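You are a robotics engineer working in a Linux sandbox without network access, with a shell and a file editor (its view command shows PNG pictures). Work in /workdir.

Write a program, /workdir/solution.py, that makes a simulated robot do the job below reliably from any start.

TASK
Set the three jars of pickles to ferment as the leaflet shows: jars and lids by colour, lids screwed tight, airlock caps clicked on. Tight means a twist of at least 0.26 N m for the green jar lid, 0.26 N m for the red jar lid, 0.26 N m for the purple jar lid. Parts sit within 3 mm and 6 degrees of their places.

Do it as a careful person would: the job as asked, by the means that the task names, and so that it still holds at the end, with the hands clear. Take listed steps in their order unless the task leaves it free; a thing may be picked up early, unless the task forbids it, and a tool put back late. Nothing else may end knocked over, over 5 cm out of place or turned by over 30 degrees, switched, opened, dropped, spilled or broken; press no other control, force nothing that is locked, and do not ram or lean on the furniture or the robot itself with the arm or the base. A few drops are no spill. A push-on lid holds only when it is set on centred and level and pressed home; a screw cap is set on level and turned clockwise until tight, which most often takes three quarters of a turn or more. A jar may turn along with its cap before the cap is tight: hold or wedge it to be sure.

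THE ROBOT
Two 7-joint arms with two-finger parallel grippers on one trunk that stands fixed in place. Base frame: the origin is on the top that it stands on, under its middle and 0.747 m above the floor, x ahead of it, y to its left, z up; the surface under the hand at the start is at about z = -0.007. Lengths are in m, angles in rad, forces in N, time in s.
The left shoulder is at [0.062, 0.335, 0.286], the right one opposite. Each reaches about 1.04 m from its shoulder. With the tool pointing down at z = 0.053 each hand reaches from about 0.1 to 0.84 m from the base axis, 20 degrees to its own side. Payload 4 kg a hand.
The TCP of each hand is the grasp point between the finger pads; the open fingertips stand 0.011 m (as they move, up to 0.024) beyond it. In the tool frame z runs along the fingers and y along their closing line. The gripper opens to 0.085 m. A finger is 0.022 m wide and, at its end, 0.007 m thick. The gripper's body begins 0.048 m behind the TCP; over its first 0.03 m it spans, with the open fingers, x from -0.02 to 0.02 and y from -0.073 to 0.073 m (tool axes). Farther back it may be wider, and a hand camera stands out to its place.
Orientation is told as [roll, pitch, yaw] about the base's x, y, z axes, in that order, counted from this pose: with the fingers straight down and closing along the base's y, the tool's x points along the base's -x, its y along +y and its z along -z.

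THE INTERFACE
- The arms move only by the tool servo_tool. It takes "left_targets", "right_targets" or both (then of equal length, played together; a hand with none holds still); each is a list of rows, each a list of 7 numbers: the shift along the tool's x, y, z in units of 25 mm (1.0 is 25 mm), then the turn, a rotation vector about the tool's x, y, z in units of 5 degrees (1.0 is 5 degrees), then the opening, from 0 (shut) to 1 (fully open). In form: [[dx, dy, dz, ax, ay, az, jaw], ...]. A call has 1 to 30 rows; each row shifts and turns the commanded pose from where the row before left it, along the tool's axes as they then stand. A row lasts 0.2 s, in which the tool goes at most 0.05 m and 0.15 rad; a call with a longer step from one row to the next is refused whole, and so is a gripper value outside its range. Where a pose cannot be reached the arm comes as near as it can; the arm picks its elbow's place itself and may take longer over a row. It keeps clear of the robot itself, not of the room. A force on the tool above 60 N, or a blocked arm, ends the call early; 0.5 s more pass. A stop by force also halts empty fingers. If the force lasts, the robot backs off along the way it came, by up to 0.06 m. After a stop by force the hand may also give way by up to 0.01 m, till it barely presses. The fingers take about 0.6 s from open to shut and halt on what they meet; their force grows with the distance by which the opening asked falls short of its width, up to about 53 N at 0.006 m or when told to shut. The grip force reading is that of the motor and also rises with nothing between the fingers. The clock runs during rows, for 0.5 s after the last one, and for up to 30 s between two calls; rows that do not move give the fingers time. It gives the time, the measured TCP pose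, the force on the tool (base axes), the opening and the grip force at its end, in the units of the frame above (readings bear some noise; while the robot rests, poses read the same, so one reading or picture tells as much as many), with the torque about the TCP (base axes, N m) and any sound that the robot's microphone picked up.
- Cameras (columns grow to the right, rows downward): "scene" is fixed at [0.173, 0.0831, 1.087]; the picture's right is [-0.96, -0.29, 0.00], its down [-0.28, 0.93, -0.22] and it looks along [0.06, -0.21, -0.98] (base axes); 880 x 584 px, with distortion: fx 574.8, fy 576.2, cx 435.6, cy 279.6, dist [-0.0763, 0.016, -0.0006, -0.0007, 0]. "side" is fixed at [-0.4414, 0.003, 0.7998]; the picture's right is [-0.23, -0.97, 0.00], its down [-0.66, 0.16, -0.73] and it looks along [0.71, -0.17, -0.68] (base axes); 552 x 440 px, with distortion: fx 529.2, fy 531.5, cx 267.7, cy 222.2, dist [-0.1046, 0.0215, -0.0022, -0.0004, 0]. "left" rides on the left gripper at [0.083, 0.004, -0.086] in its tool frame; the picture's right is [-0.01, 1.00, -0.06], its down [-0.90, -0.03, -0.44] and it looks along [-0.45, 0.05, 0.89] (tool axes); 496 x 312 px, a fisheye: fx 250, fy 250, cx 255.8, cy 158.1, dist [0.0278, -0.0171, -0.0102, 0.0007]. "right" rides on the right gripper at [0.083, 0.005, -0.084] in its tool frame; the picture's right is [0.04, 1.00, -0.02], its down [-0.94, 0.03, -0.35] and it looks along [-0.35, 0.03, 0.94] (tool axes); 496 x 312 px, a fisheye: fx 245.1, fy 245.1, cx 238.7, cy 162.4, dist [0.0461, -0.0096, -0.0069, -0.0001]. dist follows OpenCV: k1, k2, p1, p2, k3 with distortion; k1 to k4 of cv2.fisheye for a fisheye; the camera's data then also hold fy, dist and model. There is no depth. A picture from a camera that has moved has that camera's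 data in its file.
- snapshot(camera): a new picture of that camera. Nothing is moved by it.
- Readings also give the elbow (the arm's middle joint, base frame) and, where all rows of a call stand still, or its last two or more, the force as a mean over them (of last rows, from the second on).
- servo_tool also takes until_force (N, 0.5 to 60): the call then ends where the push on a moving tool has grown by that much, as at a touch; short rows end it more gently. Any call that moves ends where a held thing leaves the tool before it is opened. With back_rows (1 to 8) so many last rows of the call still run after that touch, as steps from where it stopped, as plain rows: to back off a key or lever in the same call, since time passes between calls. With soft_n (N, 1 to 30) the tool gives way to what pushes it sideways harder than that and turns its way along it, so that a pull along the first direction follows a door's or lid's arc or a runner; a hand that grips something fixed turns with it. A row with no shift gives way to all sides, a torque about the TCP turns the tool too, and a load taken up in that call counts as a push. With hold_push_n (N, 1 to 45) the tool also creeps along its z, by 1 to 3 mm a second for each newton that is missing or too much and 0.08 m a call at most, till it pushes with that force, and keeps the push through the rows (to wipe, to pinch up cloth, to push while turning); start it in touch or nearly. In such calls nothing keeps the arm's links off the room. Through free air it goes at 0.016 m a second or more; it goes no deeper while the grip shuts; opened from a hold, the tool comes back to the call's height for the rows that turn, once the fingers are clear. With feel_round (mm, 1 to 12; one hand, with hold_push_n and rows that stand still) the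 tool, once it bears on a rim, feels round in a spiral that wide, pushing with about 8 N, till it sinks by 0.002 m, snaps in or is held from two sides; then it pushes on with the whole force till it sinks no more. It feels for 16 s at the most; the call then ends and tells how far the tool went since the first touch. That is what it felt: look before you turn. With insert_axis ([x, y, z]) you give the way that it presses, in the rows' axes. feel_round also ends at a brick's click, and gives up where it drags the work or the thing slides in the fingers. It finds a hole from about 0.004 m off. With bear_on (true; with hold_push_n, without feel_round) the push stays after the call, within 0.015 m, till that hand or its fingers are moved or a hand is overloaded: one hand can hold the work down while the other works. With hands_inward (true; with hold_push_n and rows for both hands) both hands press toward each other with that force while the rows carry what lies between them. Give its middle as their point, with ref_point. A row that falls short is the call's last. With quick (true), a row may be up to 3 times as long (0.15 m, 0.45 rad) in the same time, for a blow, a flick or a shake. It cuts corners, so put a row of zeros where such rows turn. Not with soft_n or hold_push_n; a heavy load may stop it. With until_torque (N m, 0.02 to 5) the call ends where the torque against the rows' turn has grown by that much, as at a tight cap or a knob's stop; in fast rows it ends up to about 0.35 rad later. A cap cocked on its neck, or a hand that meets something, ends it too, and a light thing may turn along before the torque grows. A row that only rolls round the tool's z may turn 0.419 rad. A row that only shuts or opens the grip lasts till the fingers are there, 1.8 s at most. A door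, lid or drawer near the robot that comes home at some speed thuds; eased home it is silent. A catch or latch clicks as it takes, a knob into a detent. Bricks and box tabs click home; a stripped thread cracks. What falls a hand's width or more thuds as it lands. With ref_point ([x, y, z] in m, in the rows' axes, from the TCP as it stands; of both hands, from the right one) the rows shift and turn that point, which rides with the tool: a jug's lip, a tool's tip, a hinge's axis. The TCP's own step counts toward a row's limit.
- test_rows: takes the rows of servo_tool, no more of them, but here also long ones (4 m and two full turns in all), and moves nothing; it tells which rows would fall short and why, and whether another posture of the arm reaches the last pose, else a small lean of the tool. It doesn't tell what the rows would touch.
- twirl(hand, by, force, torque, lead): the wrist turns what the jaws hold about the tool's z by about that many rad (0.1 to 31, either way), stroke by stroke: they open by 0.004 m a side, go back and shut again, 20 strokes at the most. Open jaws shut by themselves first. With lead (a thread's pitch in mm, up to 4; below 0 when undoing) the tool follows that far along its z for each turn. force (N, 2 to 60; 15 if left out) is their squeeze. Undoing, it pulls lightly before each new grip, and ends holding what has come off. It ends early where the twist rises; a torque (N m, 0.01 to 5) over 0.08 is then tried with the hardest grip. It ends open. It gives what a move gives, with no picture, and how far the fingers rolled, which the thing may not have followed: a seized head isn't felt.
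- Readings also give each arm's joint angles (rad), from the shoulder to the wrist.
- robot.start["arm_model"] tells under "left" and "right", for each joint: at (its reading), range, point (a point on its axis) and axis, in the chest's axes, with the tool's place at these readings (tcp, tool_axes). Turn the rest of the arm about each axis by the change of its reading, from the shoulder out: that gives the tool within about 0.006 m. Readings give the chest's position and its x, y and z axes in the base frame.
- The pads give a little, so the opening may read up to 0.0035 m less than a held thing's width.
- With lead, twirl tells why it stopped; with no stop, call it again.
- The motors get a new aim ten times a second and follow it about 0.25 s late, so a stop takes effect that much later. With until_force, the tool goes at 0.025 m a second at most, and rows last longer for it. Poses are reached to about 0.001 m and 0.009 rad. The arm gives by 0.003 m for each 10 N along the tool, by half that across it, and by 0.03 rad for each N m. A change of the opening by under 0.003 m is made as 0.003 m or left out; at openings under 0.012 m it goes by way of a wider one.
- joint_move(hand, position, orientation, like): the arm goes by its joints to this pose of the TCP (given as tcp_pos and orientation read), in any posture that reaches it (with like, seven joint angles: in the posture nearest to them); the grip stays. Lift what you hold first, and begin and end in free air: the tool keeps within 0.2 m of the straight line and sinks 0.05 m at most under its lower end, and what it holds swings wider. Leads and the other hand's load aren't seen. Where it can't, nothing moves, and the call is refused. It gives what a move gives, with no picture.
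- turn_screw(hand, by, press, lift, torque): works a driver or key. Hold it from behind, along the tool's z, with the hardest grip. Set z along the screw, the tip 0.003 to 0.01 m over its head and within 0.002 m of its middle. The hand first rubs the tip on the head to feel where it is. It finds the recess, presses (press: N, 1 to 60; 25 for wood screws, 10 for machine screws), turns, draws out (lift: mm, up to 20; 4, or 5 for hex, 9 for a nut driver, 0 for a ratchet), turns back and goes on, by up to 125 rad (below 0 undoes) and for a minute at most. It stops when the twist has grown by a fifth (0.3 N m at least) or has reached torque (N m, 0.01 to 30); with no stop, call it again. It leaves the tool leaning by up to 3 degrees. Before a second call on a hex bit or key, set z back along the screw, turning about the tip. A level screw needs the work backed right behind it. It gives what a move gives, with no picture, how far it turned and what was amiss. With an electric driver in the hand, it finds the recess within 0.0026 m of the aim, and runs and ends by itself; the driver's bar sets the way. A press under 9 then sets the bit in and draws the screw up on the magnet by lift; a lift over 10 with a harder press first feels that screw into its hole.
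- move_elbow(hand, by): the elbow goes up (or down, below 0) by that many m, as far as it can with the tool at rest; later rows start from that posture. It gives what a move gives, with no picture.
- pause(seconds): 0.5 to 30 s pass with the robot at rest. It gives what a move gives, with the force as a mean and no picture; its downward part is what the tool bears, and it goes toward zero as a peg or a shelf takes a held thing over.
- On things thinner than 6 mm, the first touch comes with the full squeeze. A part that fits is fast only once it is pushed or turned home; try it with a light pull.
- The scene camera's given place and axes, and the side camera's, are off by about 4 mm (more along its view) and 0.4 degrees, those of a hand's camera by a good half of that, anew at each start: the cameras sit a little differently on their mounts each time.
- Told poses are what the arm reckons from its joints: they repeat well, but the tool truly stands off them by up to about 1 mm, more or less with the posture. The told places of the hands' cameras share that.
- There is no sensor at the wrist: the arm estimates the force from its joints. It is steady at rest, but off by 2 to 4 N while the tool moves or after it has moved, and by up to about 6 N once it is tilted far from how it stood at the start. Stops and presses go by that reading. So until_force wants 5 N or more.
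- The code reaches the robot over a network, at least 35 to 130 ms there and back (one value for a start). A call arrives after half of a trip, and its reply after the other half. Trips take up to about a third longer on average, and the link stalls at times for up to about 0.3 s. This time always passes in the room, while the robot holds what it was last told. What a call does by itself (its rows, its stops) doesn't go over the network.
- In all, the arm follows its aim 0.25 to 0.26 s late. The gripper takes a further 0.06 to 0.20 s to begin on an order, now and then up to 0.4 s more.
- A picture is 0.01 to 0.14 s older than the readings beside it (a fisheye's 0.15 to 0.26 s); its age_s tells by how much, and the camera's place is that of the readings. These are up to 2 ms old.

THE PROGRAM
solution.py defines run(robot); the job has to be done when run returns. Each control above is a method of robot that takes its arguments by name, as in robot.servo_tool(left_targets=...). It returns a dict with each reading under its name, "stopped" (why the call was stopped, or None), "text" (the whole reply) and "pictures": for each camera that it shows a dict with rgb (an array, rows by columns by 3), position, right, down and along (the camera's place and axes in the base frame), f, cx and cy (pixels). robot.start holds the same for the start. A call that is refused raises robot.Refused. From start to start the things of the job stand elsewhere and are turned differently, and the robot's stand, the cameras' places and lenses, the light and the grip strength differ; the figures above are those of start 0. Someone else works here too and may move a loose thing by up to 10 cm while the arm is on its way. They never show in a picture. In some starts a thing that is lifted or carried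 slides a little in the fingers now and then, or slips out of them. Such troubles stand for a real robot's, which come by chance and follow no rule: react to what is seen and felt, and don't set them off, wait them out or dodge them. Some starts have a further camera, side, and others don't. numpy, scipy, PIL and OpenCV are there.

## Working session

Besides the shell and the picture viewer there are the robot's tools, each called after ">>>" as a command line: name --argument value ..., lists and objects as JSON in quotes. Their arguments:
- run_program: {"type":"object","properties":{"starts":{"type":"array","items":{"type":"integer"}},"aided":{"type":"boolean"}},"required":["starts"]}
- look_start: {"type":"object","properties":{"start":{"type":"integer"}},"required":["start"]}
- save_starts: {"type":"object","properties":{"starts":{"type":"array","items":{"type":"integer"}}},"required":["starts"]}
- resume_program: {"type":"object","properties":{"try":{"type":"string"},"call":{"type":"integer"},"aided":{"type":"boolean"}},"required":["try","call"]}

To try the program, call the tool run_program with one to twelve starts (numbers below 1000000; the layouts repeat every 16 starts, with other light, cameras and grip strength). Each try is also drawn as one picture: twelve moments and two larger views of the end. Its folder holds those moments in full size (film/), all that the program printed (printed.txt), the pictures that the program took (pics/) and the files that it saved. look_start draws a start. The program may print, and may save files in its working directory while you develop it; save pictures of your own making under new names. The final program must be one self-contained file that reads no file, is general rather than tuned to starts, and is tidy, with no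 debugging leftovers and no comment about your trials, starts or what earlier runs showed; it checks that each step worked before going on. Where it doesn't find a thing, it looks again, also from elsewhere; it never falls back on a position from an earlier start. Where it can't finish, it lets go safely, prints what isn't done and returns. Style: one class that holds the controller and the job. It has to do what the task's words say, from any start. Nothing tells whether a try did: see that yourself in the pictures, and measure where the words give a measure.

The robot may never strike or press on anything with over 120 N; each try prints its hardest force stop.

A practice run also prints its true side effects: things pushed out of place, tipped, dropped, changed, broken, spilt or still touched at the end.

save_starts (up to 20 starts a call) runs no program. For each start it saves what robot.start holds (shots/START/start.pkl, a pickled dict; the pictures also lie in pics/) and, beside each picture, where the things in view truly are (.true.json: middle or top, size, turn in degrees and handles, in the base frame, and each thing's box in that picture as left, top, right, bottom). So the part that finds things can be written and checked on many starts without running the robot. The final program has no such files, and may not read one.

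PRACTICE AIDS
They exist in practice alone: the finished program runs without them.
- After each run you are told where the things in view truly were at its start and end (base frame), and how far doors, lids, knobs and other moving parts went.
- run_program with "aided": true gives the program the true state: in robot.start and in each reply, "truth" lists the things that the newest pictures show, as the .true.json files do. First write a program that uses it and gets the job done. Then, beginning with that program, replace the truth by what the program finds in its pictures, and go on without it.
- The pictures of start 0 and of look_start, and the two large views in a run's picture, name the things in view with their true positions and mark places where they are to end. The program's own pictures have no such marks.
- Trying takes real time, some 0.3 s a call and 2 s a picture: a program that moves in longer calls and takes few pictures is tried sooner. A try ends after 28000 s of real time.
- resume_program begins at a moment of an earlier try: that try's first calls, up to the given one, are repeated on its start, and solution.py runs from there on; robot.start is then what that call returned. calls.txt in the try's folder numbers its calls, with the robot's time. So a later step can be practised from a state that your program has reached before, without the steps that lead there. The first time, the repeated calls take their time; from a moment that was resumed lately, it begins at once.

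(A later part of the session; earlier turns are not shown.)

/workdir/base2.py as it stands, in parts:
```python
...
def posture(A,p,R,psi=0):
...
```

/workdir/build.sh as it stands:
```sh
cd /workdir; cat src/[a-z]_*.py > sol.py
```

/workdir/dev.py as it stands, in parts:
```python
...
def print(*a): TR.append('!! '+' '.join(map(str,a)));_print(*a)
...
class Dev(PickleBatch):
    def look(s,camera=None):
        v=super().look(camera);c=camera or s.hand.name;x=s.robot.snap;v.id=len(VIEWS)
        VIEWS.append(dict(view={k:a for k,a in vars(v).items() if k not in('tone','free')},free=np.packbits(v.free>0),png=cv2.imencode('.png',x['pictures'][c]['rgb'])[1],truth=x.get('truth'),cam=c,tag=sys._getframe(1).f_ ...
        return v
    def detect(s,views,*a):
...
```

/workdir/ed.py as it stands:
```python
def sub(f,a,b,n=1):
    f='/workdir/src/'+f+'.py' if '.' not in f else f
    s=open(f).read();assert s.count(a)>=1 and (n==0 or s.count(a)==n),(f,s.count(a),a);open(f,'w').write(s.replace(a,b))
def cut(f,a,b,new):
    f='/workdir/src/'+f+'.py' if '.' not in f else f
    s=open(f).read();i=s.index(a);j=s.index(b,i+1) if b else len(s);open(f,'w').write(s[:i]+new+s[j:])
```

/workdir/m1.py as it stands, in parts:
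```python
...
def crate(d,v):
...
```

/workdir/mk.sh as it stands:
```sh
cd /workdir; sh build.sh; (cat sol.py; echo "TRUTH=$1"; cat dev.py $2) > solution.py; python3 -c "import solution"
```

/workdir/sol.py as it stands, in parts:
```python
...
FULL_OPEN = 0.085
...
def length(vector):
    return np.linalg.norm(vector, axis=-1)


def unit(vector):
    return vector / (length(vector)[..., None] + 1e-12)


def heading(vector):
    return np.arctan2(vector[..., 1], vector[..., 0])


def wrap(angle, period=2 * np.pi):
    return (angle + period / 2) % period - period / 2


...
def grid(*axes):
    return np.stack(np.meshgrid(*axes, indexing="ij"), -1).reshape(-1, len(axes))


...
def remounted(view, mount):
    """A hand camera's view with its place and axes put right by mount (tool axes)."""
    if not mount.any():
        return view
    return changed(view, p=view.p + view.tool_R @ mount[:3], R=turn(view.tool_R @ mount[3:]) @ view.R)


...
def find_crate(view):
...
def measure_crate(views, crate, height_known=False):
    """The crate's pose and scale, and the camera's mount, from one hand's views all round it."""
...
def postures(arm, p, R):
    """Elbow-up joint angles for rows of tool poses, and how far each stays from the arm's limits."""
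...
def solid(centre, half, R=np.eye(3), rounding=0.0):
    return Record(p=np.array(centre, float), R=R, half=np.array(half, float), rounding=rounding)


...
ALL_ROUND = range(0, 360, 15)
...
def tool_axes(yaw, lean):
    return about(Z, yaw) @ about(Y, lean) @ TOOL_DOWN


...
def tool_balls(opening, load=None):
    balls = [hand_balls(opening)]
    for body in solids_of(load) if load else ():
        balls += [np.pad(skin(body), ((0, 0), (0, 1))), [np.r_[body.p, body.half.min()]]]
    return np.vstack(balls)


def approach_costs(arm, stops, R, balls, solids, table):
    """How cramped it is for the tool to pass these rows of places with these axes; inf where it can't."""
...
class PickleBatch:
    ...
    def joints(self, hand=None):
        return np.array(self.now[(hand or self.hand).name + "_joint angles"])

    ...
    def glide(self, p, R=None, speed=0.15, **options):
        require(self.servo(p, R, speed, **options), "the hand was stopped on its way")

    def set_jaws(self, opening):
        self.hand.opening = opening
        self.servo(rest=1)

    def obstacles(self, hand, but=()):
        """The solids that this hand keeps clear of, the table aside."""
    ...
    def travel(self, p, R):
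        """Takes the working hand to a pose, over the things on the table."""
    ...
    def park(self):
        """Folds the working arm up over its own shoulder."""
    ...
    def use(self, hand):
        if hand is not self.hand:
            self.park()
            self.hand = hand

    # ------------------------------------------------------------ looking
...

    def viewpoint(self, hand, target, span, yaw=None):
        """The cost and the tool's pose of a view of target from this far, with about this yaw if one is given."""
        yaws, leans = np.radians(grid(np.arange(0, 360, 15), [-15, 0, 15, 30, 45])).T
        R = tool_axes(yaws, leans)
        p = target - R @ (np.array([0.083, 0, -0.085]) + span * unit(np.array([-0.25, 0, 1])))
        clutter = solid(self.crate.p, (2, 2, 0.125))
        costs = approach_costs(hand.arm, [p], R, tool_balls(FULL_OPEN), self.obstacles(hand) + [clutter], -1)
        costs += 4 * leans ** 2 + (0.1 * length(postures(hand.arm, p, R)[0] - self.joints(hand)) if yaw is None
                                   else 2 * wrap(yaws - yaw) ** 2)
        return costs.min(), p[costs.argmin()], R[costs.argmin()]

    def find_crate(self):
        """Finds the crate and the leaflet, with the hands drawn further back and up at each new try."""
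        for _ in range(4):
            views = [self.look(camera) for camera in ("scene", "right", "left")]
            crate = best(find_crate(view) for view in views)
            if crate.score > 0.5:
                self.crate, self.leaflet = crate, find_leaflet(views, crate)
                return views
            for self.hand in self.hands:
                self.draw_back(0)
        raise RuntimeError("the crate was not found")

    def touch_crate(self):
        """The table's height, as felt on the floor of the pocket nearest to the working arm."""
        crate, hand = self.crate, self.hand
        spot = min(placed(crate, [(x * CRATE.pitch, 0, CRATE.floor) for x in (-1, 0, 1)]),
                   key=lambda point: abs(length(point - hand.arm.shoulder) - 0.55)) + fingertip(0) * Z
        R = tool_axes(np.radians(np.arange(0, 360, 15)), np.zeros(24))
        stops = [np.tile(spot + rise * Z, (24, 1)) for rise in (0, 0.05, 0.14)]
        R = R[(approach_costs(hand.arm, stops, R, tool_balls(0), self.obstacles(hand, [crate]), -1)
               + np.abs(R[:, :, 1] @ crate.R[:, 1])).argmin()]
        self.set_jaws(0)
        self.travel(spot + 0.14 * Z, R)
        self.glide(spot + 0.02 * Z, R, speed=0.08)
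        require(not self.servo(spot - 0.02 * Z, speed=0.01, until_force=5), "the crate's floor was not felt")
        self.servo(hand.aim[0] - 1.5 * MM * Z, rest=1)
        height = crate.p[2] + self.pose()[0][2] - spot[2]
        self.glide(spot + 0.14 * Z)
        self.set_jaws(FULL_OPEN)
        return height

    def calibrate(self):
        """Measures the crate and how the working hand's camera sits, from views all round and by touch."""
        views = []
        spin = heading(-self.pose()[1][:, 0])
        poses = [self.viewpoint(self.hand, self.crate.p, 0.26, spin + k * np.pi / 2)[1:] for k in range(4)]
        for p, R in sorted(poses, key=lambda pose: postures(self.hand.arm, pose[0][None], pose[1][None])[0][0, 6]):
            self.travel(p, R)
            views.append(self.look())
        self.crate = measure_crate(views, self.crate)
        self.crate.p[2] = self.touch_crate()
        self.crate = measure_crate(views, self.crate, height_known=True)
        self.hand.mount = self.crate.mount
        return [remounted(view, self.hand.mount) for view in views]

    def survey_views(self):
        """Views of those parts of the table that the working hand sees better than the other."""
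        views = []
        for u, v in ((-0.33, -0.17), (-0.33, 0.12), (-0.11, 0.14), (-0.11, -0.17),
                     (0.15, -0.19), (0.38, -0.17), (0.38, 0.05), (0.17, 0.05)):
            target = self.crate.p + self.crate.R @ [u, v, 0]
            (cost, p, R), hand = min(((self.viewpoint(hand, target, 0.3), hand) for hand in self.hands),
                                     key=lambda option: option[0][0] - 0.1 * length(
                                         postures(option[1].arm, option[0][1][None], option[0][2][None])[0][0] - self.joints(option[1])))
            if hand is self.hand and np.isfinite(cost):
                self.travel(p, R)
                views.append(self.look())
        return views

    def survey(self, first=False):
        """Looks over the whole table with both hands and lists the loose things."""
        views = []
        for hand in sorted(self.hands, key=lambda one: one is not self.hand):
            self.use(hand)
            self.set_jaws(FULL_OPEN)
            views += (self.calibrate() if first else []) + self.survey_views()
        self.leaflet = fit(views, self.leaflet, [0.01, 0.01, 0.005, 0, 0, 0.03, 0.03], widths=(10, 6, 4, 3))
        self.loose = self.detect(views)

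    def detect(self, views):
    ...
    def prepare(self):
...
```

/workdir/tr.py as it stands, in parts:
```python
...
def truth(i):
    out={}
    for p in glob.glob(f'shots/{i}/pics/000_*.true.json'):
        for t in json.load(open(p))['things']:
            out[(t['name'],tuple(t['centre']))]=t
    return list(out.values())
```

```bash
cd /workdir && sed -n '186,214p;319,345p;374,401p;461,491p' runs/008_start0/trace.txt | cut -c1-260
```

```text
PICK press None [ 266.  -176.    -7.3] left [0. 0.] cost0.5 direct
  223 t355.8 joint r [ 315.7 -247.5  321.1] F [ 2.3 -0.6 -1.3] w65.6 dq0.02
  224 t358.1 joint r [ 136.2 -304.6  416. ] F [ 0.5 -0.4 -0.4] w65.6 dq0.01
  225 t359.7 servo l [136.3 305.6 415.4] F [ 0.6 -1.1  0. ] w23.7
  226 t365.4 joint l [342.   89.3 367.4] F [ 0.4 -0.2 -0.1] w23.7 dq0.01
  227 t371.1 joint l [ 314.1 -210.4  127.1] F [ 1.9 -1.   1.2] w23.7 dq0.01
  228 t372.1 joint l [ 315.5 -208.8   87.3] F [ 0.3 -2.3  1.6] w23.7 dq0.02
  231 t374.5 servo l [ 265.5 -175.5   87.5] F [ 0.2 -0.4 -0.4] w23.7
    measure 28 [51, 52] press [ 265.8 -175.3    8.4] tilt[0. 0.] yaw-33.1 sc1.024 su0.91 se1.00 | err[-0.2  0.7  1.4] tilt0 yaw-33.0 moved [-0.2  0.7  1.8]
  234 t376.7 servo l [ 265.9 -175.7   77.3] F [1.7 0.  1.1] w23.7
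  235 t379.2 servo l [ 265.7 -175.3   29.4] F [-0.8  1.1 -0.4] w23.7 until_force=7
  236 t380.7 servo l [ 265.7 -175.1   29.2] F [-0.5  1.1 -0.1] w6.1
    measure_held 29 [53] press [ 267.2 -175.9    9.2] tilt[-0.  0.] yaw-33.3 sc1.024 su0.84 se0.46 | err[ 1.2 -0.9  2.2] tilt0 yaw-33.0 moved [ 1.3 -0.7  0.4]
  239 t382.7 servo l [ 265.7 -175.2   35.5] F [ 0.1 -0.4 -1.8] w6.1
  240 t384.0 servo l [ 265.6 -175.1   94.1] F [ 1.3 -1.5 -0.4] w6.1
    measure_held 30 [54] press [ 266.3 -175.7   74. ] tilt[-0.   0.1] yaw-33.2 sc1.024 su0.67 se0.49 | err[ 0.3 -0.7  2. ] tilt0 yaw-33.0 moved [-0.6  0.3  0. ]
  243 t387.0 joint l [ 239.9 -136.3  220.3] F [ 1.6  0.3 -1.3] w6.1 dq0.03
  244 t395.0 joint l [262.5  -2.  175.9] F [-0.6 -0.1 -1.1] w6.1 dq0.01
    measure_held 31 [55] press [261.5  -1.8 155.9] tilt[0.2 0.2] yaw128.1 sc1.024 su0.74 se0.47 | err[-0.5  0.2  1.9] tilt0 yaw128.0 moved [-0.3 -0.3  0.1]
    measure 32 [55] jar [306.3 -56.7  57.2] tilt[-0. -0.] yaw128.6 sc1.011 su1.00 se1.00 | err[ 0.3 -0.7  0.2] tilt0 yaw128.0 moved [ 0.7 -1.   0. ]
  247 t397.6 servo l [307.5 -57.1 175.7] F [-0.4 -0.5  1.2] w6.1
  248 t398.6 servo l [307.3 -57.  152.4] F [-0.9 -0.1  0.8] w6.1
    measure_held 33 [56] press [306.6 -56.2 132.9] tilt[-0.2 -0. ] yaw127.4 sc1.024 su0.56 se0.47 | err[-0.4 -0.2  1.9] tilt0 yaw127.0 moved [0.1 0.3 0.1]
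  251 t400.7 servo l [306.6 -57.1 150.4] F [ 1.   1.5 -0.3] w6.1
  252 t403.2 servo l [306.7 -57.3 128.5] F [-0.4  1.6  1. ] w6.1 until_force=6 stopped in row 10 (left hand): the force on the tool changed by as much as was asked
    short 12.9 of 30.9
  253 t404.4 servo l [306.8 -57.3 128.5] F [0.4 0.4 1.4] w14.1
  254 t405.6 servo l [306.5 -57.3 162.5] F [-0.4  0.1 -0.7] w14.1
    measure 34 [57] press [304.8 -54.9 108.4] tilt[-0.1 -0.1] yaw127.4 sc1.021 su0.27 se0.85 | err[-1.2  1.1 13.4] tilt0 yaw127.0 moved [-1.1  1.7  0.1]
PICK lid red [ 333.  -362.    -7.3] right [30.  0.] cost0.5 direct
  379 t613.7 servo r [305.5 -53.8 167.2] F [-0.8 -0.9 -1. ] w79.2
  380 t622.5 joint r [ 382.  -192.2  219.8] F [-0.5  0.4 -1.7] w79.2 dq0.01
  381 t628.0 joint r [ 386.3 -387.4   87.6] F [2.  1.1 0. ] w79.2 dq0.04
  384 t630.2 servo r [ 332.6 -362.7   87.3] F [ 2.  -0.7 -1.4] w79.2
    measure 59 [83, 84] lid [ 333.7 -362.2    7.2] tilt[0. 0.] yaw-57.0 sc1.001 su0.96 se1.00 | err[ 0.7 -0.2 -0.8] tilt0 yaw-57.0 moved [ 0.7 -0.2  0.1]
  387 t632.3 servo r [ 333.2 -362.1   77.5] F [ 0.3 -0.5  1. ] w79.2
  388 t635.4 servo r [ 333.2 -362.4   15.3] F [ 0.2 -0.3 -0.4] w79.2 until_force=7
  389 t637.1 servo r [ 333.2 -362.4   15.3] F [-0.2  0.2  0.2] w60.8
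    measure_held 60 [85] lid [ 333.8 -362.5    7.1] tilt[ 0.2 -0.2] yaw-57.0 sc1.001 su0.97 se0.86 | err[ 0.8  0.5 -0.9] tilt0 yaw-57.0 moved [ 0.2  0.1 -0. ]
  392 t639.1 servo r [ 333.5 -362.5   21.1] F [ 1.4 -1.1 -1.7] w60.8
  393 t640.6 servo r [ 333.4 -362.3   94.3] F [ 1.2  0.5 -1.2] w60.8
    measure_held 61 [86] lid [ 333.9 -362.4   85.7] tilt[ 0.4 -0.3] yaw-57.0 sc1.001 su0.97 se0.86 | err[ 0.9 -0.4 -0.3] tilt0 yaw-57.0 moved [-0.2 -0.2 -0. ]
  396 t643.2 joint r [ 353.9 -360.6  134.1] F [ 1.   0.2 -1.4] w60.8 dq0.05
  397 t646.7 joint r [ 412.4 -189.   184.8] F [ 0.2 -2.3 -1.1] w60.8 dq0.07
    measure_held 62 [87] lid [ 413.2 -189.8  176.6] tilt[ 0.2 -0.3] yaw-82.1 sc1.001 su0.96 se0.86 | err[ 0.2 -0.8 -0.4] tilt0 yaw-83.0 moved [0.4 0.1 0. ]
    measure 63 [87] jar [ 370.1 -134.9   56. ] tilt[0.3 0.1] yaw-58.4 sc0.999 su0.76 se1.00 | err[ 0.1  0.1 -1. ] tilt0 yaw-52.0 moved [ 0.  1. -0.]
  400 t649.2 servo r [ 369.9 -134.1  184.5] F [ 1.2 -1.7 -0.4] w60.8
  401 t650.4 servo r [ 369.3 -133.7  139.7] F [ 1.4  0.  -1.2] w60.8
    measure_held 64 [88] lid [ 369.7 -134.3  131.9] tilt[-0.1 -0.2] yaw-82.3 sc1.001 su0.93 se0.86 | err[ 0.7 -0.3 -0.1] tilt1 yaw-83.0 moved [-0.3  0.  -0.1]
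  404 t652.5 servo r [ 370.4 -133.4  137.9] F [ 0.  -0.6 -1. ] w60.8
  405 t654.4 servo r [ 370.  -134.5  124.8] F [ 1.8 -0.7  1.9] w60.8 until_force=6 stopped in row 7 (right hand): the force on the tool changed by as much as was asked
    short -0.0 of 9.0
  406 t686.5 twirl r [ 368.9 -133.9  120. ] F [ 1.4 -0.5 -1.2] w75.2 by=14 force=25 torque=0.4 lead=3 fingers rolled: 6.999 strokes: 4
  407 t687.7 servo r [ 368.9 -134.   120.1] F [ 1.4 -0.5 -1.2] w85.1
  408 t688.9 servo r [ 368.6 -133.   167. ] F [ 1.5 -0.1 -2.5] w85.1
    measure 65 [89] lid [ 368.4 -134.2  111.8] tilt[0.2 1.8] yaw92.3 sc1.007 su0.77 se1.00 | err[-0.6  0.8 -0.2] tilt0 yaw-143.0 moved [-0.1 -0.6  0.1]
PICK airlock None [ 511.  -508.    -7.3] right [210.   0.] cost0.1 direct
  444 t774.4 servo r [ 432.3 -214.9  165.5] F [-0.4 -2.2 -2.5] w47.2
  445 t779.0 joint r [ 566.9 -482.9   89.1] F [ 0.4  1.2 -0.9] w47.2 dq0.04
  448 t781.5 servo r [ 510.4 -507.7   88.8] F [ 1.8 -0.4 -0.4] w47.2
    measure 73 [97, 98] airlock [ 511.  -507.8   20.8] tilt[0. 0.] yaw173.0 sc0.994 su0.94 se1.00 | err[-0.   0.2 -0.2] tilt0 yaw173.0 moved [-0.   0.2 -0. ]
  451 t783.8 servo r [ 510.4 -507.4   78.9] F [ 0.2 -1.6  0.8] w47.2
  452 t785.9 servo r [ 511.2 -507.6   40.4] F [ 0.5 -0.2  1.3] w47.2 until_force=7
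  453 t787.3 servo r [ 511.3 -507.6   40.8] F [ 0.5 -0.1  1.6] w28.5
    measure_held 74 [99] airlock [ 510.8 -507.5   21. ] tilt[-0.3 -0.2] yaw173.0 sc0.994 su1.00 se0.52 | err[-0.2  0.5 -0. ] tilt0 yaw173.0 moved [0.1 0.3 0. ]
  456 t789.6 servo r [ 510.8 -507.5   61. ] F [-0.3 -0.3 -2.3] w28.5
  457 t790.8 servo r [ 511.3 -507.6  108.8] F [-0.1  0.  -0.9] w28.5
    measure_held 75 [100] airlock [ 510.3 -507.6   88.9] tilt[-0.4 -0.2] yaw173.0 sc0.994 su1.00 se0.54 | err[ 0.3  0.4 -0.1] tilt0 yaw173.0 moved [-0.1 -0.2 -0. ]
  460 t794.7 joint r [ 485.8 -189.8  168.2] F [ 0.9 -1.6 -1.4] w28.5 dq0.01
  461 t797.2 joint r [276.7  12.6 221.2] F [ 1.9 -0.7 -2. ] w28.5 dq0.01
    measure_held 76 [101] airlock [277.1  11.6 201.3] tilt[0.1 0.3] yaw-97.4 sc0.994 su1.00 se0.54 | err[ 0.1 -0.4 -0.7] tilt1 yaw-97.0 moved [-0.   0.1  0. ]
    measure 77 [101] lid [305.7 -54.8 112.8] tilt[-0.8  1.7] yaw-148.3 sc1.002 su0.98 se1.00 | err[-0.3  0.2  0.8] tilt0 yaw-22.0 moved [-0.2 -0.2  0. ]
  464 t799.7 servo r [305.5 -53.6 221.2] F [-0.8  0.2 -1.9] w28.5
  465 t800.9 servo r [305.2 -53.9 181.6] F [ 0.6 -0.2  0.3] w28.5
    measure_held 78 [102] airlock [305.1 -55.  161.4] tilt[0.1 0.4] yaw-97.4 sc0.994 su1.00 se0.52 | err[ 0.1  0.  -0.6] tilt1 yaw-97.0 moved [-0.1 -0.5 -0.1]
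  468 t803.0 servo r [305.9 -52.8 179.6] F [ 0.5 -1.2 -0.4] w28.5
  469 t805.4 servo r [305.8 -53.4 161.1] F [ 2.2 -0.6  1.1] w28.5 until_force=6 stopped in row 9 (right hand): the force on the tool changed by as much as was asked
    short 0.1 of 14.3
  470 t807.4 servo r [305.9 -53.3 161. ] F [ 1.6 -0.3  1.3] w28.5 until_force=25 stopped in row 7 (right hand): the force on the tool changed by as much as was asked
    short 0.0 of 14.3
  471 t808.2 servo r [305.9 -53.3 161. ] F [1.7 0.  0.6] w28.5
  472 t809.5 servo r [305.9 -53.3 161. ] F [1.9 0.1 0.2] w42.9
  473 t810.9 servo r [305.3 -53.8 209.5] F [ 0.2 -1.8 -2. ] w42.9
    measure 79 [103] airlock [305.9 -53.9 141. ] tilt[0.  0.2] yaw-97.4 sc0.990 su0.93 se1.00 | err[-0.1  0.1 -0. ] tilt0 yaw-98.0 moved [ 0.1  0.4 -0. ]
PICK cap None [ 600.  -295.    -7.3] right [30.  0.] cost0.2 direct
  542 t899.2 servo r [ 433.9 -214.9  208.7] F [ 0.4  0.2 -1.6] w52.8
  543 t902.9 joint r [ 559.7 -328.2  219.7] F [-1.2  0.6  0.4] w52.8 dq0.01
  544 t907.7 joint r [ 540.4 -285.5   87.2] F [-0.5 -0.4  1.4] w52.8 dq0.02
  547 t910.2 servo r [ 599.6 -295.1   87.2] F [-0.3 -1.8 -0.2] w52.8
    measure 94 [118, 119] cap [ 599.9 -295.5   -1.4] tilt[0. 0.] yaw142.0 sc0.999 su0.86 se1.00 | err[-0.1 -0.5 -0.4] tilt0 yaw142.0 moved [-0.1 -0.5  0.3]
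  550 t912.3 servo r [ 599.5 -295.4   77.1] F [ 0.3 -0.9 -0.1] w52.8
  551 t915.3 servo r [ 599.1 -295.8   17.2] F [-0.4  0.1  0. ] w52.8 until_force=7
  552 t916.7 servo r [ 599.4 -295.7   17.5] F [ 0.7  0.2 -0.3] w35.2
    measure_held 95 [120] cap [ 598.9 -296.    -1.4] tilt[-0.1 -0. ] yaw142.0 sc0.999 su0.97 se0.65 | err[-1.1  0.  -0.4] tilt0 yaw142.0 moved [-1.  -0.2  0.1]
  555 t918.8 servo r [ 599.7 -295.7   23.9] F [ 0.3 -0.8 -2.3] w35.2
  556 t920.2 servo r [ 599.9 -295.5   93.9] F [ 0.3 -0.7 -1.2] w35.2
    measure_held 96 [121] cap [ 599.1 -295.5   74.7] tilt[-0.2 -0.1] yaw142.0 sc0.999 su1.00 se0.67 | err[-0.9 -0.5 -0.3] tilt0 yaw142.0 moved [-0.3  0.3 -0.1]
  559 t925.0 joint r [236.5 -44.1 246.2] F [ 1.6 -1.5 -1.9] w35.2 dq0.01
    measure_held 97 [122] cap [235.1 -43.8 227.1] tilt[0.1 0. ] yaw142.7 sc0.999 su1.00 se0.35 | err[-0.9  0.2  0.1] tilt0 yaw143.0 moved [-0.1 -0.1 -0.1]
    measure 98 [122] airlock [305.9 -54.6 141. ] tilt[0.  0.2] yaw-97.4 sc0.998 su1.00 se1.00 | err[-0.1 -0.6 -0. ] tilt0 yaw-98.0 moved [-0.1 -0.8 -0. ]
  562 t927.6 servo r [307.3 -55.3 245.4] F [-0.8  0.7 -1.6] w35.2
  563 t928.9 servo r [306.6 -54.2 199.6] F [-0.1 -0.7  0.8] w35.2
    measure_held 99 [123] cap [305.3 -54.5 180.8] tilt[-0.  -0.1] yaw142.7 sc0.999 su1.00 se0.65 | err[-1.7  0.5 -0.2] tilt0 yaw143.0 moved [-0.4 -0.1 -0.1]
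  566 t930.9 servo r [307.5 -54.4 197.6] F [ 0.3 -1.   0.8] w35.2
  567 t932.5 servo r [307.  -53.8 191.8] F [ 0.6 -1.8 -0.6] w35.2 until_force=6 stopped in row 5 (right hand): the force on the tool changed by as much as was asked
    short 6.0 of 8.0
  568 t949.5 servo r [305.2 -59.9 188.4] F [3.7 3.3 6.7] w35.2 hold_push_n=10 feel_round=5 the right tool went since the first touch: [-0.0017, -0.0061, -0.0037]
  569 t950.7 servo r [305.6 -58.1 187.3] F [ 1.  -0.4  0. ] w35.2 until_force=6 stopped in row 3 (right hand): the force on the tool changed by as much as was asked
    short 1.5 of 8.0
  570 t953.8 servo r [305.5 -57.4 185.7] F [1.  0.6 0. ] w35.2 until_force=42 heard: snap stopped in row 12 (right hand): the force on the tool changed by as much as was asked
    short -0.1 of 8.0
  571 t954.6 servo r [305.4 -57.4 185.7] F [ 1.3  0.9 -0.9] w35.2
  572 t955.8 servo r [305.8 -58.3 185.9] F [-0.3 -0.2 -0.9] w48.8
  573 t956.8 servo r [305.3 -59.1 212.9] F [ 0.   0.  -2.6] w48.8
    measure 100 [124] cap [304.8 -56.3 166.6] tilt[-0.5 -1. ] yaw142.9 sc0.981 su0.99 se1.00 | err[-1.2 -0.3 -0.4] tilt0 yaw142.0 moved [ 0.5  0.9 -0.1]
```

View /workdir/runs/008_start8/film.png

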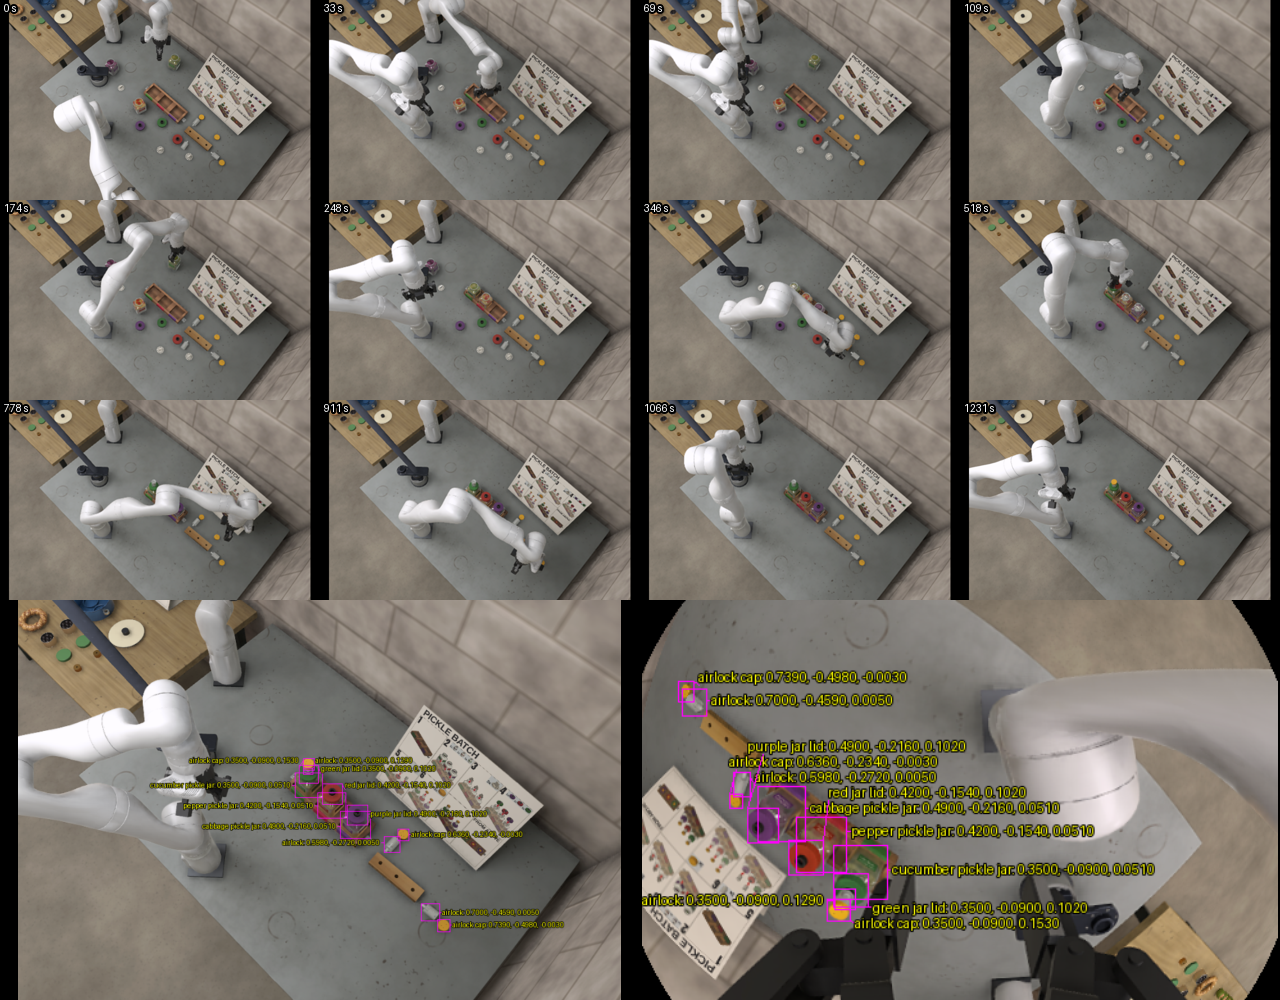

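```bash
cd /workdir && for r in 0 8; do grep -n "PICK\|!!\|short\|feel_round\|twirl\|heard" runs/008_start$r/trace.txt | sed -e 's/stopped in row.*//' | cut -c1-200; done
```

```text
63:PICK jar green [ 113.  -121.    -7.4] left [0. 0.] cost0.5 direct
87:    short 0.7 of 24.5
91:PICK jar red [ 72.  146.   -7.4] right [0. 0.] cost0.5 direct
99:!! jar for the red jar: the jar is not where it was
130:PICK jar red [ 34.  188.   -7.3] right [ 0. -5.] cost0.9 direct
156:    short -0.4 of 24.5
160:PICK jar purple [253.   53.   -7.3] right [180.   0.] cost0.1 direct
182:    short -0.4 of 24.5
186:PICK press None [ 266.  -176.    -7.3] left [0. 0.] cost0.5 direct
211:    short 12.9 of 30.9
215:PICK press None [412.  -52.   -7.3] left [ 0. -5.] cost0.8 direct
237:    short 32.0 of 30.9
238:  284 t447.4 servo l [ 371.5 -136.6  117.4] F [1.1 0.1 3.1] w6.1 hold_push_n=10 feel_round=5 the left tool went since the first touch: [-0.0004, 0.0002, -0.0301] 
240:    short 2.0 of 30.9
244:PICK press None [ 436.  -303.    -7.3] right [0. 5.] cost1.5 direct
267:    short 0.8 of 30.9
271:PICK lid green [ 252.  -290.    -7.3] left [255.  10.] cost6.0 DETOUR
290:PICK lid green [229.2 111.2  -7.3] right [270.   0.] cost0.4 direct
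314:    short -1.2 of 9.0
315:  374 t608.7 twirl r [306.  -54.4 120.7] F [-1.3 -1.  -1.8] w75.2 by=14 force=25 torque=0.4 lead=3 fingers rolled: 7.261 strokes: 4
319:PICK lid red [ 333.  -362.    -7.3] right [30.  0.] cost0.5 direct
341:    short -0.0 of 9.0
342:  406 t686.5 twirl r [ 368.9 -133.9  120. ] F [ 1.4 -0.5 -1.2] w75.2 by=14 force=25 torque=0.4 lead=3 fingers rolled: 6.999 strokes: 4
346:PICK lid purple [ 411.  -451.    -7.3] right [330.   0.] cost0.1 direct
369:    short 0.1 of 9.0
370:  439 t768.8 twirl r [ 432.1 -214.5  119.4] F [-0.3 -0.7 -0.5] w75.2 by=14 force=25 torque=0.4 lead=3 fingers rolled: 7.33 strokes: 5
374:PICK airlock None [ 511.  -508.    -7.3] right [210.   0.] cost0.1 direct
395:    short 0.1 of 14.3
397:    short 0.0 of 14.3
402:PICK airlock None [ 500.  -365.    -1.3] right [30.  0.] cost0.3 direct
423:    short 0.6 of 14.3
425:    short 0.6 of 14.3
430:PICK airlock None [ 547.  -408.    -1.3] right [225.   0.] cost0.3 direct
451:    short 11.5 of 14.3
452:  534 t889.4 servo r [ 433.9 -214.9  160.6] F [-0.9  0.8  1.2] w28.0 hold_push_n=10 feel_round=5 the right tool went since the first touch: [0.0005, 0.0, -0.0106] 
454:    short 0.9 of 14.3
456:    short 0.9 of 14.3
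461:PICK cap None [ 600.  -295.    -7.3] right [30.  0.] cost0.2 direct
482:    short 6.0 of 8.0
483:  568 t949.5 servo r [305.2 -59.9 188.4] F [3.7 3.3 6.7] w35.2 hold_push_n=10 feel_round=5 the right tool went since the first touch: [-0.0017, -0.0061, -0.0037]
485:    short 1.5 of 8.0
486:  570 t953.8 servo r [305.5 -57.4 185.7] F [1.  0.6 0. ] w35.2 until_force=42 heard: snap 
487:    short -0.1 of 8.0
492:PICK cap None [ 539.  -219.    -7.3] right [105.   0.] cost0.2 direct
513:    short 1.1 of 8.0
514:  602 t992.4 servo r [ 369.2 -134.8  185.7] F [ 0.  -0.7  3.2] w34.7 until_force=42 heard: snap 
515:    short -0.0 of 8.0
520:PICK cap None [ 665.  -325.    -7.3] right [195.   0.] cost0.2 direct
541:    short 0.8 of 8.0
542:  634 t1029.1 servo r [ 432.9 -214.8  185.4] F [-1.1 -0.1  1.4] w36.0 until_force=42 heard: snap 
543:    short -0.4 of 8.0
60:PICK jar green [470.  118.   -8.4] right [0. 0.] cost0.1 direct
82:    short 3.0 of 22.9
86:PICK jar red [ 268.  -188.    -8.4] left [180.   0.] cost0.4 direct
110:    short 0.1 of 22.9
114:PICK jar purple [78.  70.  -8.4] right [180.   0.] cost0.6 direct
138:    short -0.3 of 22.9
142:PICK press None [ 397.  -437.    -8.4] right [180.   0.] cost0.1 direct
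165:    short 0.8 of 28.8
169:PICK press None [ 559.  -470.    -8.4] right [0. 0.] cost0.3 direct
191:    short 0.3 of 28.8
195:PICK press None [142.  -56.   -8.4] right [ 0. -5.] cost0.7 direct
217:    short 3.3 of 28.8
221:PICK lid green [ 402.  -277.    -8.4] right [90.  0.] cost0.2 direct
243:    short -2.6 of 8.4
244:  298 t489.5 twirl r [348.7 -90.2 115.7] F [1.2 2.1 0.4] w69.6 by=14 force=25 torque=0.4 lead=3 fingers rolled: 9.512 strokes: 6
248:PICK lid red [ 493.  -374.    -8.4] right [180.   0.] cost0.3 direct
270:    short 0.5 of 8.4
271:  330 t579.4 twirl r [ 419.  -153.   113.8] F [0.7 0.2 0.1] w69.6 by=14 force=25 torque=0.4 lead=3 fingers rolled: 9.25 strokes: 6
275:PICK lid purple [ 275.  -301.    -8.4] right [330. -15.] cost5.8 DETOUR
293:PICK lid purple [209.7  62.7  -8.4] right [15.  0.] cost0.1 direct
314:    short 0.9 of 8.4
315:  383 t701.5 twirl r [ 489.7 -215.4  111.4] F [ 0.6 -0.1 -0.2] w68.4 by=14 force=25 torque=0.4 lead=3 fingers rolled: 9.303 strokes: 6
319:PICK airlock None [ 551.1 -383.5    5. ] right [ 0. 50.] cost4.5 direct
343:    short 8.3 of 13.3
345:    short -2.7 of 13.3
350:!! airlock for the red jar: no hand can take it
370:!! airlock for the red jar: no hand can take it
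391:!! airlock for the red jar: no hand can take it
412:!! airlock for the red jar: no hand can take it
433:!! airlock for the red jar: no hand can take it
454:!! airlock for the purple jar: no hand can take it
475:!! airlock for the purple jar: no hand can take it
496:!! airlock for the purple jar: no hand can take it
517:!! airlock for the purple jar: no hand can take it
538:!! airlock for the purple jar: no hand can take it
559:PICK cap None [ 721.  -353.    -8.4] right [60.  0.] cost0.1 direct
579:    short 4.0 of 7.5
580:  747 t1218.7 servo r [349.3 -95.  174. ] F [0.7 3.7 7.4] w33.2 hold_push_n=10 feel_round=5 the right tool went since the first touch: [0.0002, -0.0046, -0.0007]
581:  748 t1219.9 servo r [349.6 -93.1 173.3] F [ 0.   0.4 -1. ] w33.2 until_force=6 heard: snap 
582:    short -0.2 of 7.5
584:    short -19.6 of 7.5
```

```bash
cd /workdir; cat fake.py
```

```text
from dv import *;from tr import truth
class Fake:
    class Refused(Exception): pass
    def __init__(s,st):
        s.start=st;s.now={k:v for k,v in st.items() if k!='pictures'};s.now.update(stopped=None,text='torque asked snap')
        s.A={h:arm_model(st,h) for h in('left','right')};s.n=0;s.jm=0
    def put(s,h,p,R,q=None):
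        Q,room=postures(s.A[h],p[None],R[None])
        if room[0]<.02 and q is None: print('   !! room',room,Q)
        s.now[h+'_tcp_pos']=p;s.now[h+'_orientation']=Rotation.from_matrix(R@TOOL_DOWN).as_euler('xyz');s.now[h+'_joint angles']=Q[0] if q is None else q
    def servo_tool(s,**k):
        h='left' if 'left_targets' in k else 'right';p=np.array(s.now[h+'_tcp_pos']);R=Rof(s.now[h+'_orientation']);s.n+=1
        for r in np.array(k[h+'_targets']): assert length(r[:3])<2;p=p+R@r[:3]*.025;R=R@turn(np.radians(r[3:6]*5))
        s.put(h,p,R);s.now[h+'_grip_width']=r[6]*.085;return dict(s.now)
    def joint_move(s,hand,position,orientation,like): s.jm+=1;s.put(hand,np.array(position),Rof(orientation),like);return dict(s.now)
    def pause(s,**k): return dict(s.now)
    def twirl(s,**k): return dict(s.now,**{'fingers rolled':7})
class T(PickleBatch):
    def look(s,c=None): return None
    def width(s): return width_of(s.hand.load) if s.hand.load and s.hand.opening==0 else super().width()
    def measure(s,v,t,r=0): return changed(t,support=1,seen=1)
    def measure_load(s,v): pass
    def lower(s,seat,f,speed=0): s.servo(s.hand.aim[0]-s.short_of(seat)*Z)
    def calibrate(s):
        spin=heading(-s.pose()[1][:,0]);o=[]
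        for k in range(4):
            c,p,R=s.viewpoint(s.hand,s.crate.p,.26,spin+k*np.pi/2);s.travel(p,R);o.append('%.1f/%d'%(c,lean_of(R)+.5))
        s.out.append('cal '+' '.join(o));return []
    def survey(s,first=False):
        for hand in sorted(s.hands,key=lambda one:one is not s.hand):
            s.use(hand);s.set_jaws(FULL_OPEN)
            if first: s.calibrate()
            s.out.append(f'sv{len(s.survey_views())}')
        if first: s.loose=s.T
    def plan_pick(s,*a):
        p=super().plan_pick(*a);s.out.append(f"{p.thing.kind[0]}{p.hand.name[0].upper()}{lean_of(p.R):.0f}{'' if p.direct else '*'}:{p.cost:.1f}");return p
def world(i):
    c,l,_=pickle.load(open(f'v/w{i+16 if i==11 else i}.pkl','rb'))
    tt={(t['name'],*np.round(t['centre'][:2],3)):t for t in truth(i)}
    Th=true_things(tt.values(),c.scale)
    for t in true_things(truth((i+16)%32),c.scale):
        if all(length((t.p-o.p)[:2])>.03 for o in Th if o.kind==t.kind): Th.append(t)
    for t in Th:
        t.p[2]=c.p[2]
        if t.kind=='airlock' and distance(t.p+.005*Z,[b for o in Th if o.kind=='stand' for b in solids_of(changed(o,p=np.r_[o.p[:2],c.p[2]]))])<0: t.p[2]+=.006
        if t.tilt>45: t.R=t.R@about(Y,np.pi/2);t.p=t.p+Z*.0135-t.R[:,2]*.026
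    return c,l,Th
if __name__=='__main__':
  for i in map(int,sys.argv[1:]):
    st=pickle.load(open(f'shots/{i}/start.pkl','rb'));r=Fake(st);j=T(r);j.out=[];t=time.time()
    j.crate,j.leaflet,j.T=world(i)
    def prep():
        for j.hand in j.hands: j.draw_back(-.04*j.crate.R[:,1])
        for j.hand in j.hands[::-1]: j.park()
        j.survey(True);j.stacks=[Record(colour=c,place=102*(k-1),parts=[]) for k,c in enumerate(COLOURS)]
    j.prepare=prep
    try: j.work()
    except RuntimeError as e: print('ERR',e)
    print(i,len(j.T),'%.0fs'%(time.time()-t),r.n,r.jm,*j.out,flush=True)
```

```bash
cd /workdir && ls runs/008_start0/pics | wc -l; ls -la --time-style=full-iso runs/008_start0 runs/008_start8 | cut -c24-; ls -la --time-style=full-iso runs/008_start0/pics | sed -n '4,6p;$p' | cut -c24-;  ls -la --time-style=full-iso runs/008_start8/pics | sed -n '4,6p;$p' | cut -c24-; head -5 runs/008_start0/calls.txt | cut -c1-200; cat tr.py; python3 - <<'E'
from tr import truth
import collections
c=collections.Counter()
for i in list(range(32))+[33,40,1000,123456]:
    try: T=truth(i)
    except Exception as e: print(i,e);continue
    for t in T:
        if t.get('tilt',0)>3: c[(i,t['name'],t['tilt'])]+=1
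print(c)
E
```

```text
286


t     4096 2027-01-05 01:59:19.745820456 +0000 .
t     4096 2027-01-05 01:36:38.925770719 +0000 ..
t    13601 1970-01-01 00:00:00.000000000 +0000 calls.txt
t     4096 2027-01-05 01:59:19.701820455 +0000 film
t  1579575 1970-01-01 00:00:00.000000000 +0000 film.png
t 36178765 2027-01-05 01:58:45.717819213 +0000 log.pkl
t    12288 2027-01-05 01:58:42.811511215 +0000 pics
t       91 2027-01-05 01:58:45.721819213 +0000 printed.txt
t    66980 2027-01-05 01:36:36.444463793 +0000 solution.py
t    51881 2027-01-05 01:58:45.700504523 +0000 trace.txt



t     4096 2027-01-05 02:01:51.321825996 +0000 .
t     4096 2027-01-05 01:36:38.925770719 +0000 ..
t    16070 1970-01-01 00:00:00.000000000 +0000 calls.txt
t     4096 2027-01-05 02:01:51.269825994 +0000 film
t  1629776 1970-01-01 00:00:00.000000000 +0000 film.png
t 47523703 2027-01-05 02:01:23.825824991 +0000 log.pkl
t    20480 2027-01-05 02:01:20.966671189 +0000 pics
t      507 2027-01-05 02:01:23.825824991 +0000 printed.txt
t    66980 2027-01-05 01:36:38.929175325 +0000 solution.py
t    53630 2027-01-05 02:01:23.799538130 +0000 trace.txt
t    275 1970-01-01 00:00:00.000000000 +0000 000_left.json
t 227677 1970-01-01 00:00:00.000000000 +0000 000_left.png
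t    275 1970-01-01 00:00:00.000000000 +0000 000_right.json
t 209335 1970-01-01 00:00:00.000000000 +0000 692_right.png
t    274 1970-01-01 00:00:00.000000000 +0000 000_left.json
t 202492 1970-01-01 00:00:00.000000000 +0000 000_left.png
t    275 1970-01-01 00:00:00.000000000 +0000 000_right.json
t 233408 1970-01-01 00:00:00.000000000 +0000 808_right.png
1 1.1 s pause
2 1.2 s snapshot
3 2.4 s pause
4 2.5 s snapshot
5 3.6 s pause
import json,os,glob
def truth(i):
    out={}
    for p in glob.glob(f'shots/{i}/pics/000_*.true.json'):
        for t in json.load(open(p))['things']:
            out[(t['name'],tuple(t['centre']))]=t
    return list(out.values())
Counter({(8, 'airlock', 90): 3, (24, 'airlock', 90): 3, (40, 'airlock', 90): 3, (1000, 'airlock', 90): 3})
```

```bash
cd /workdir && python3 - <<'E'
from ed import *
cut('g_job','    def viewpoint(self','    def find_crate(self','''    def viewpoint(self, hand, target, span, yaw=None):
        """The tool's pose for a view of target from this far, at about this yaw or else near the present posture."""
        yaws, leans = np.radians(grid(ALL_ROUND, [-15, 0, 15, 30, 45])).T
        R = tool_axes(yaws, leans)
        p = target - R @ (np.array([0.083, 0, -0.085]) + span * unit(np.array([-0.25, 0, 1])))
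        clutter = solid(self.crate.p, (2, 2, 0.125))
        costs = approach_costs(hand.arm, [p], R, tool_balls(FULL_OPEN), self.obstacles(hand) + [clutter], -1)
        costs += 4 * leans ** 2
        way = 0.1 * length(postures(hand.arm, p, R)[0] - self.joints(hand)) if yaw is None else 2 * wrap(yaws - yaw) ** 2
        choice = (costs + way).argmin()
        return Record(cost=costs[choice], p=p[choice], R=R[choice])

    def look_from(self, point):
        self.travel(point.p, point.R)
        return self.look()

''')
sub('g_job','''        self.glide(spot + 0.14 * Z)
        self.set_jaws(FULL_OPEN)
        return height''','''        self.glide(spot + 0.04 * Z)
        self.set_jaws(FULL_OPEN)
        return height''')
cut('g_job','    def calibrate(self','    def survey(self','''    def calibrate(self):
        """Measures the crate and how the working hand's camera sits, from views all round and by touch."""
        hand = self.hand
        points = [self.viewpoint(hand, self.crate.p, 0.26, heading(self.crate.R[:, 0]) + k * np.pi / 2) for k in range(4)]
        points.sort(key=lambda point: postures(hand.arm, point.p[None], point.R[None])[0][0, 6])
        views = [self.look_from(point) for point in points if np.isfinite(point.cost)]
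        self.crate = measure_crate(views, self.crate)
        self.crate.p[2] = self.touch_crate()
        views.append(self.look())
        self.glide(hand.aim[0] + 0.1 * Z)
        self.crate = measure_crate(views, self.crate, height_known=True)
        hand.mount = self.crate.mount
        return [remounted(view, hand.mount) for view in views[:-1]]

    def survey_views(self):
        """Views of those parts of the table that the working hand sees better than the other."""
        views = []
        for u, v in ((-0.33, -0.17), (-0.33, 0.14), (-0.11, 0.14), (-0.11, -0.19),
                     (0.15, -0.19), (0.38, -0.17), (0.38, 0.05), (0.17, 0.05)):
            target = self.crate.p + self.crate.R @ [u, v, 0]
            points = {hand.name: self.viewpoint(hand, target, 0.3) for hand in self.hands}
            if min(points, key=lambda name: points[name].cost) == self.hand.name and points[self.hand.name].cost < np.inf:
                views.append(self.look_from(points[self.hand.name]))
        return views

''')
sub('g_job','''        self.loose = self.detect(views)
''','''        self.park()
        self.loose = self.detect(views + [self.look("scene")])
''')
open('prep_only.py','w').write('''
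Dev.work=lambda s: s.prepare()
''')
E
sed -i "s/tag=sys._getframe(1).f_code.co_name,/tag=sys._getframe(1).f_code.co_name+'<'+sys._getframe(2).f_code.co_name,/" dev.py
sh mk.sh 1 prep_only.py
```

```text
(no output)
```

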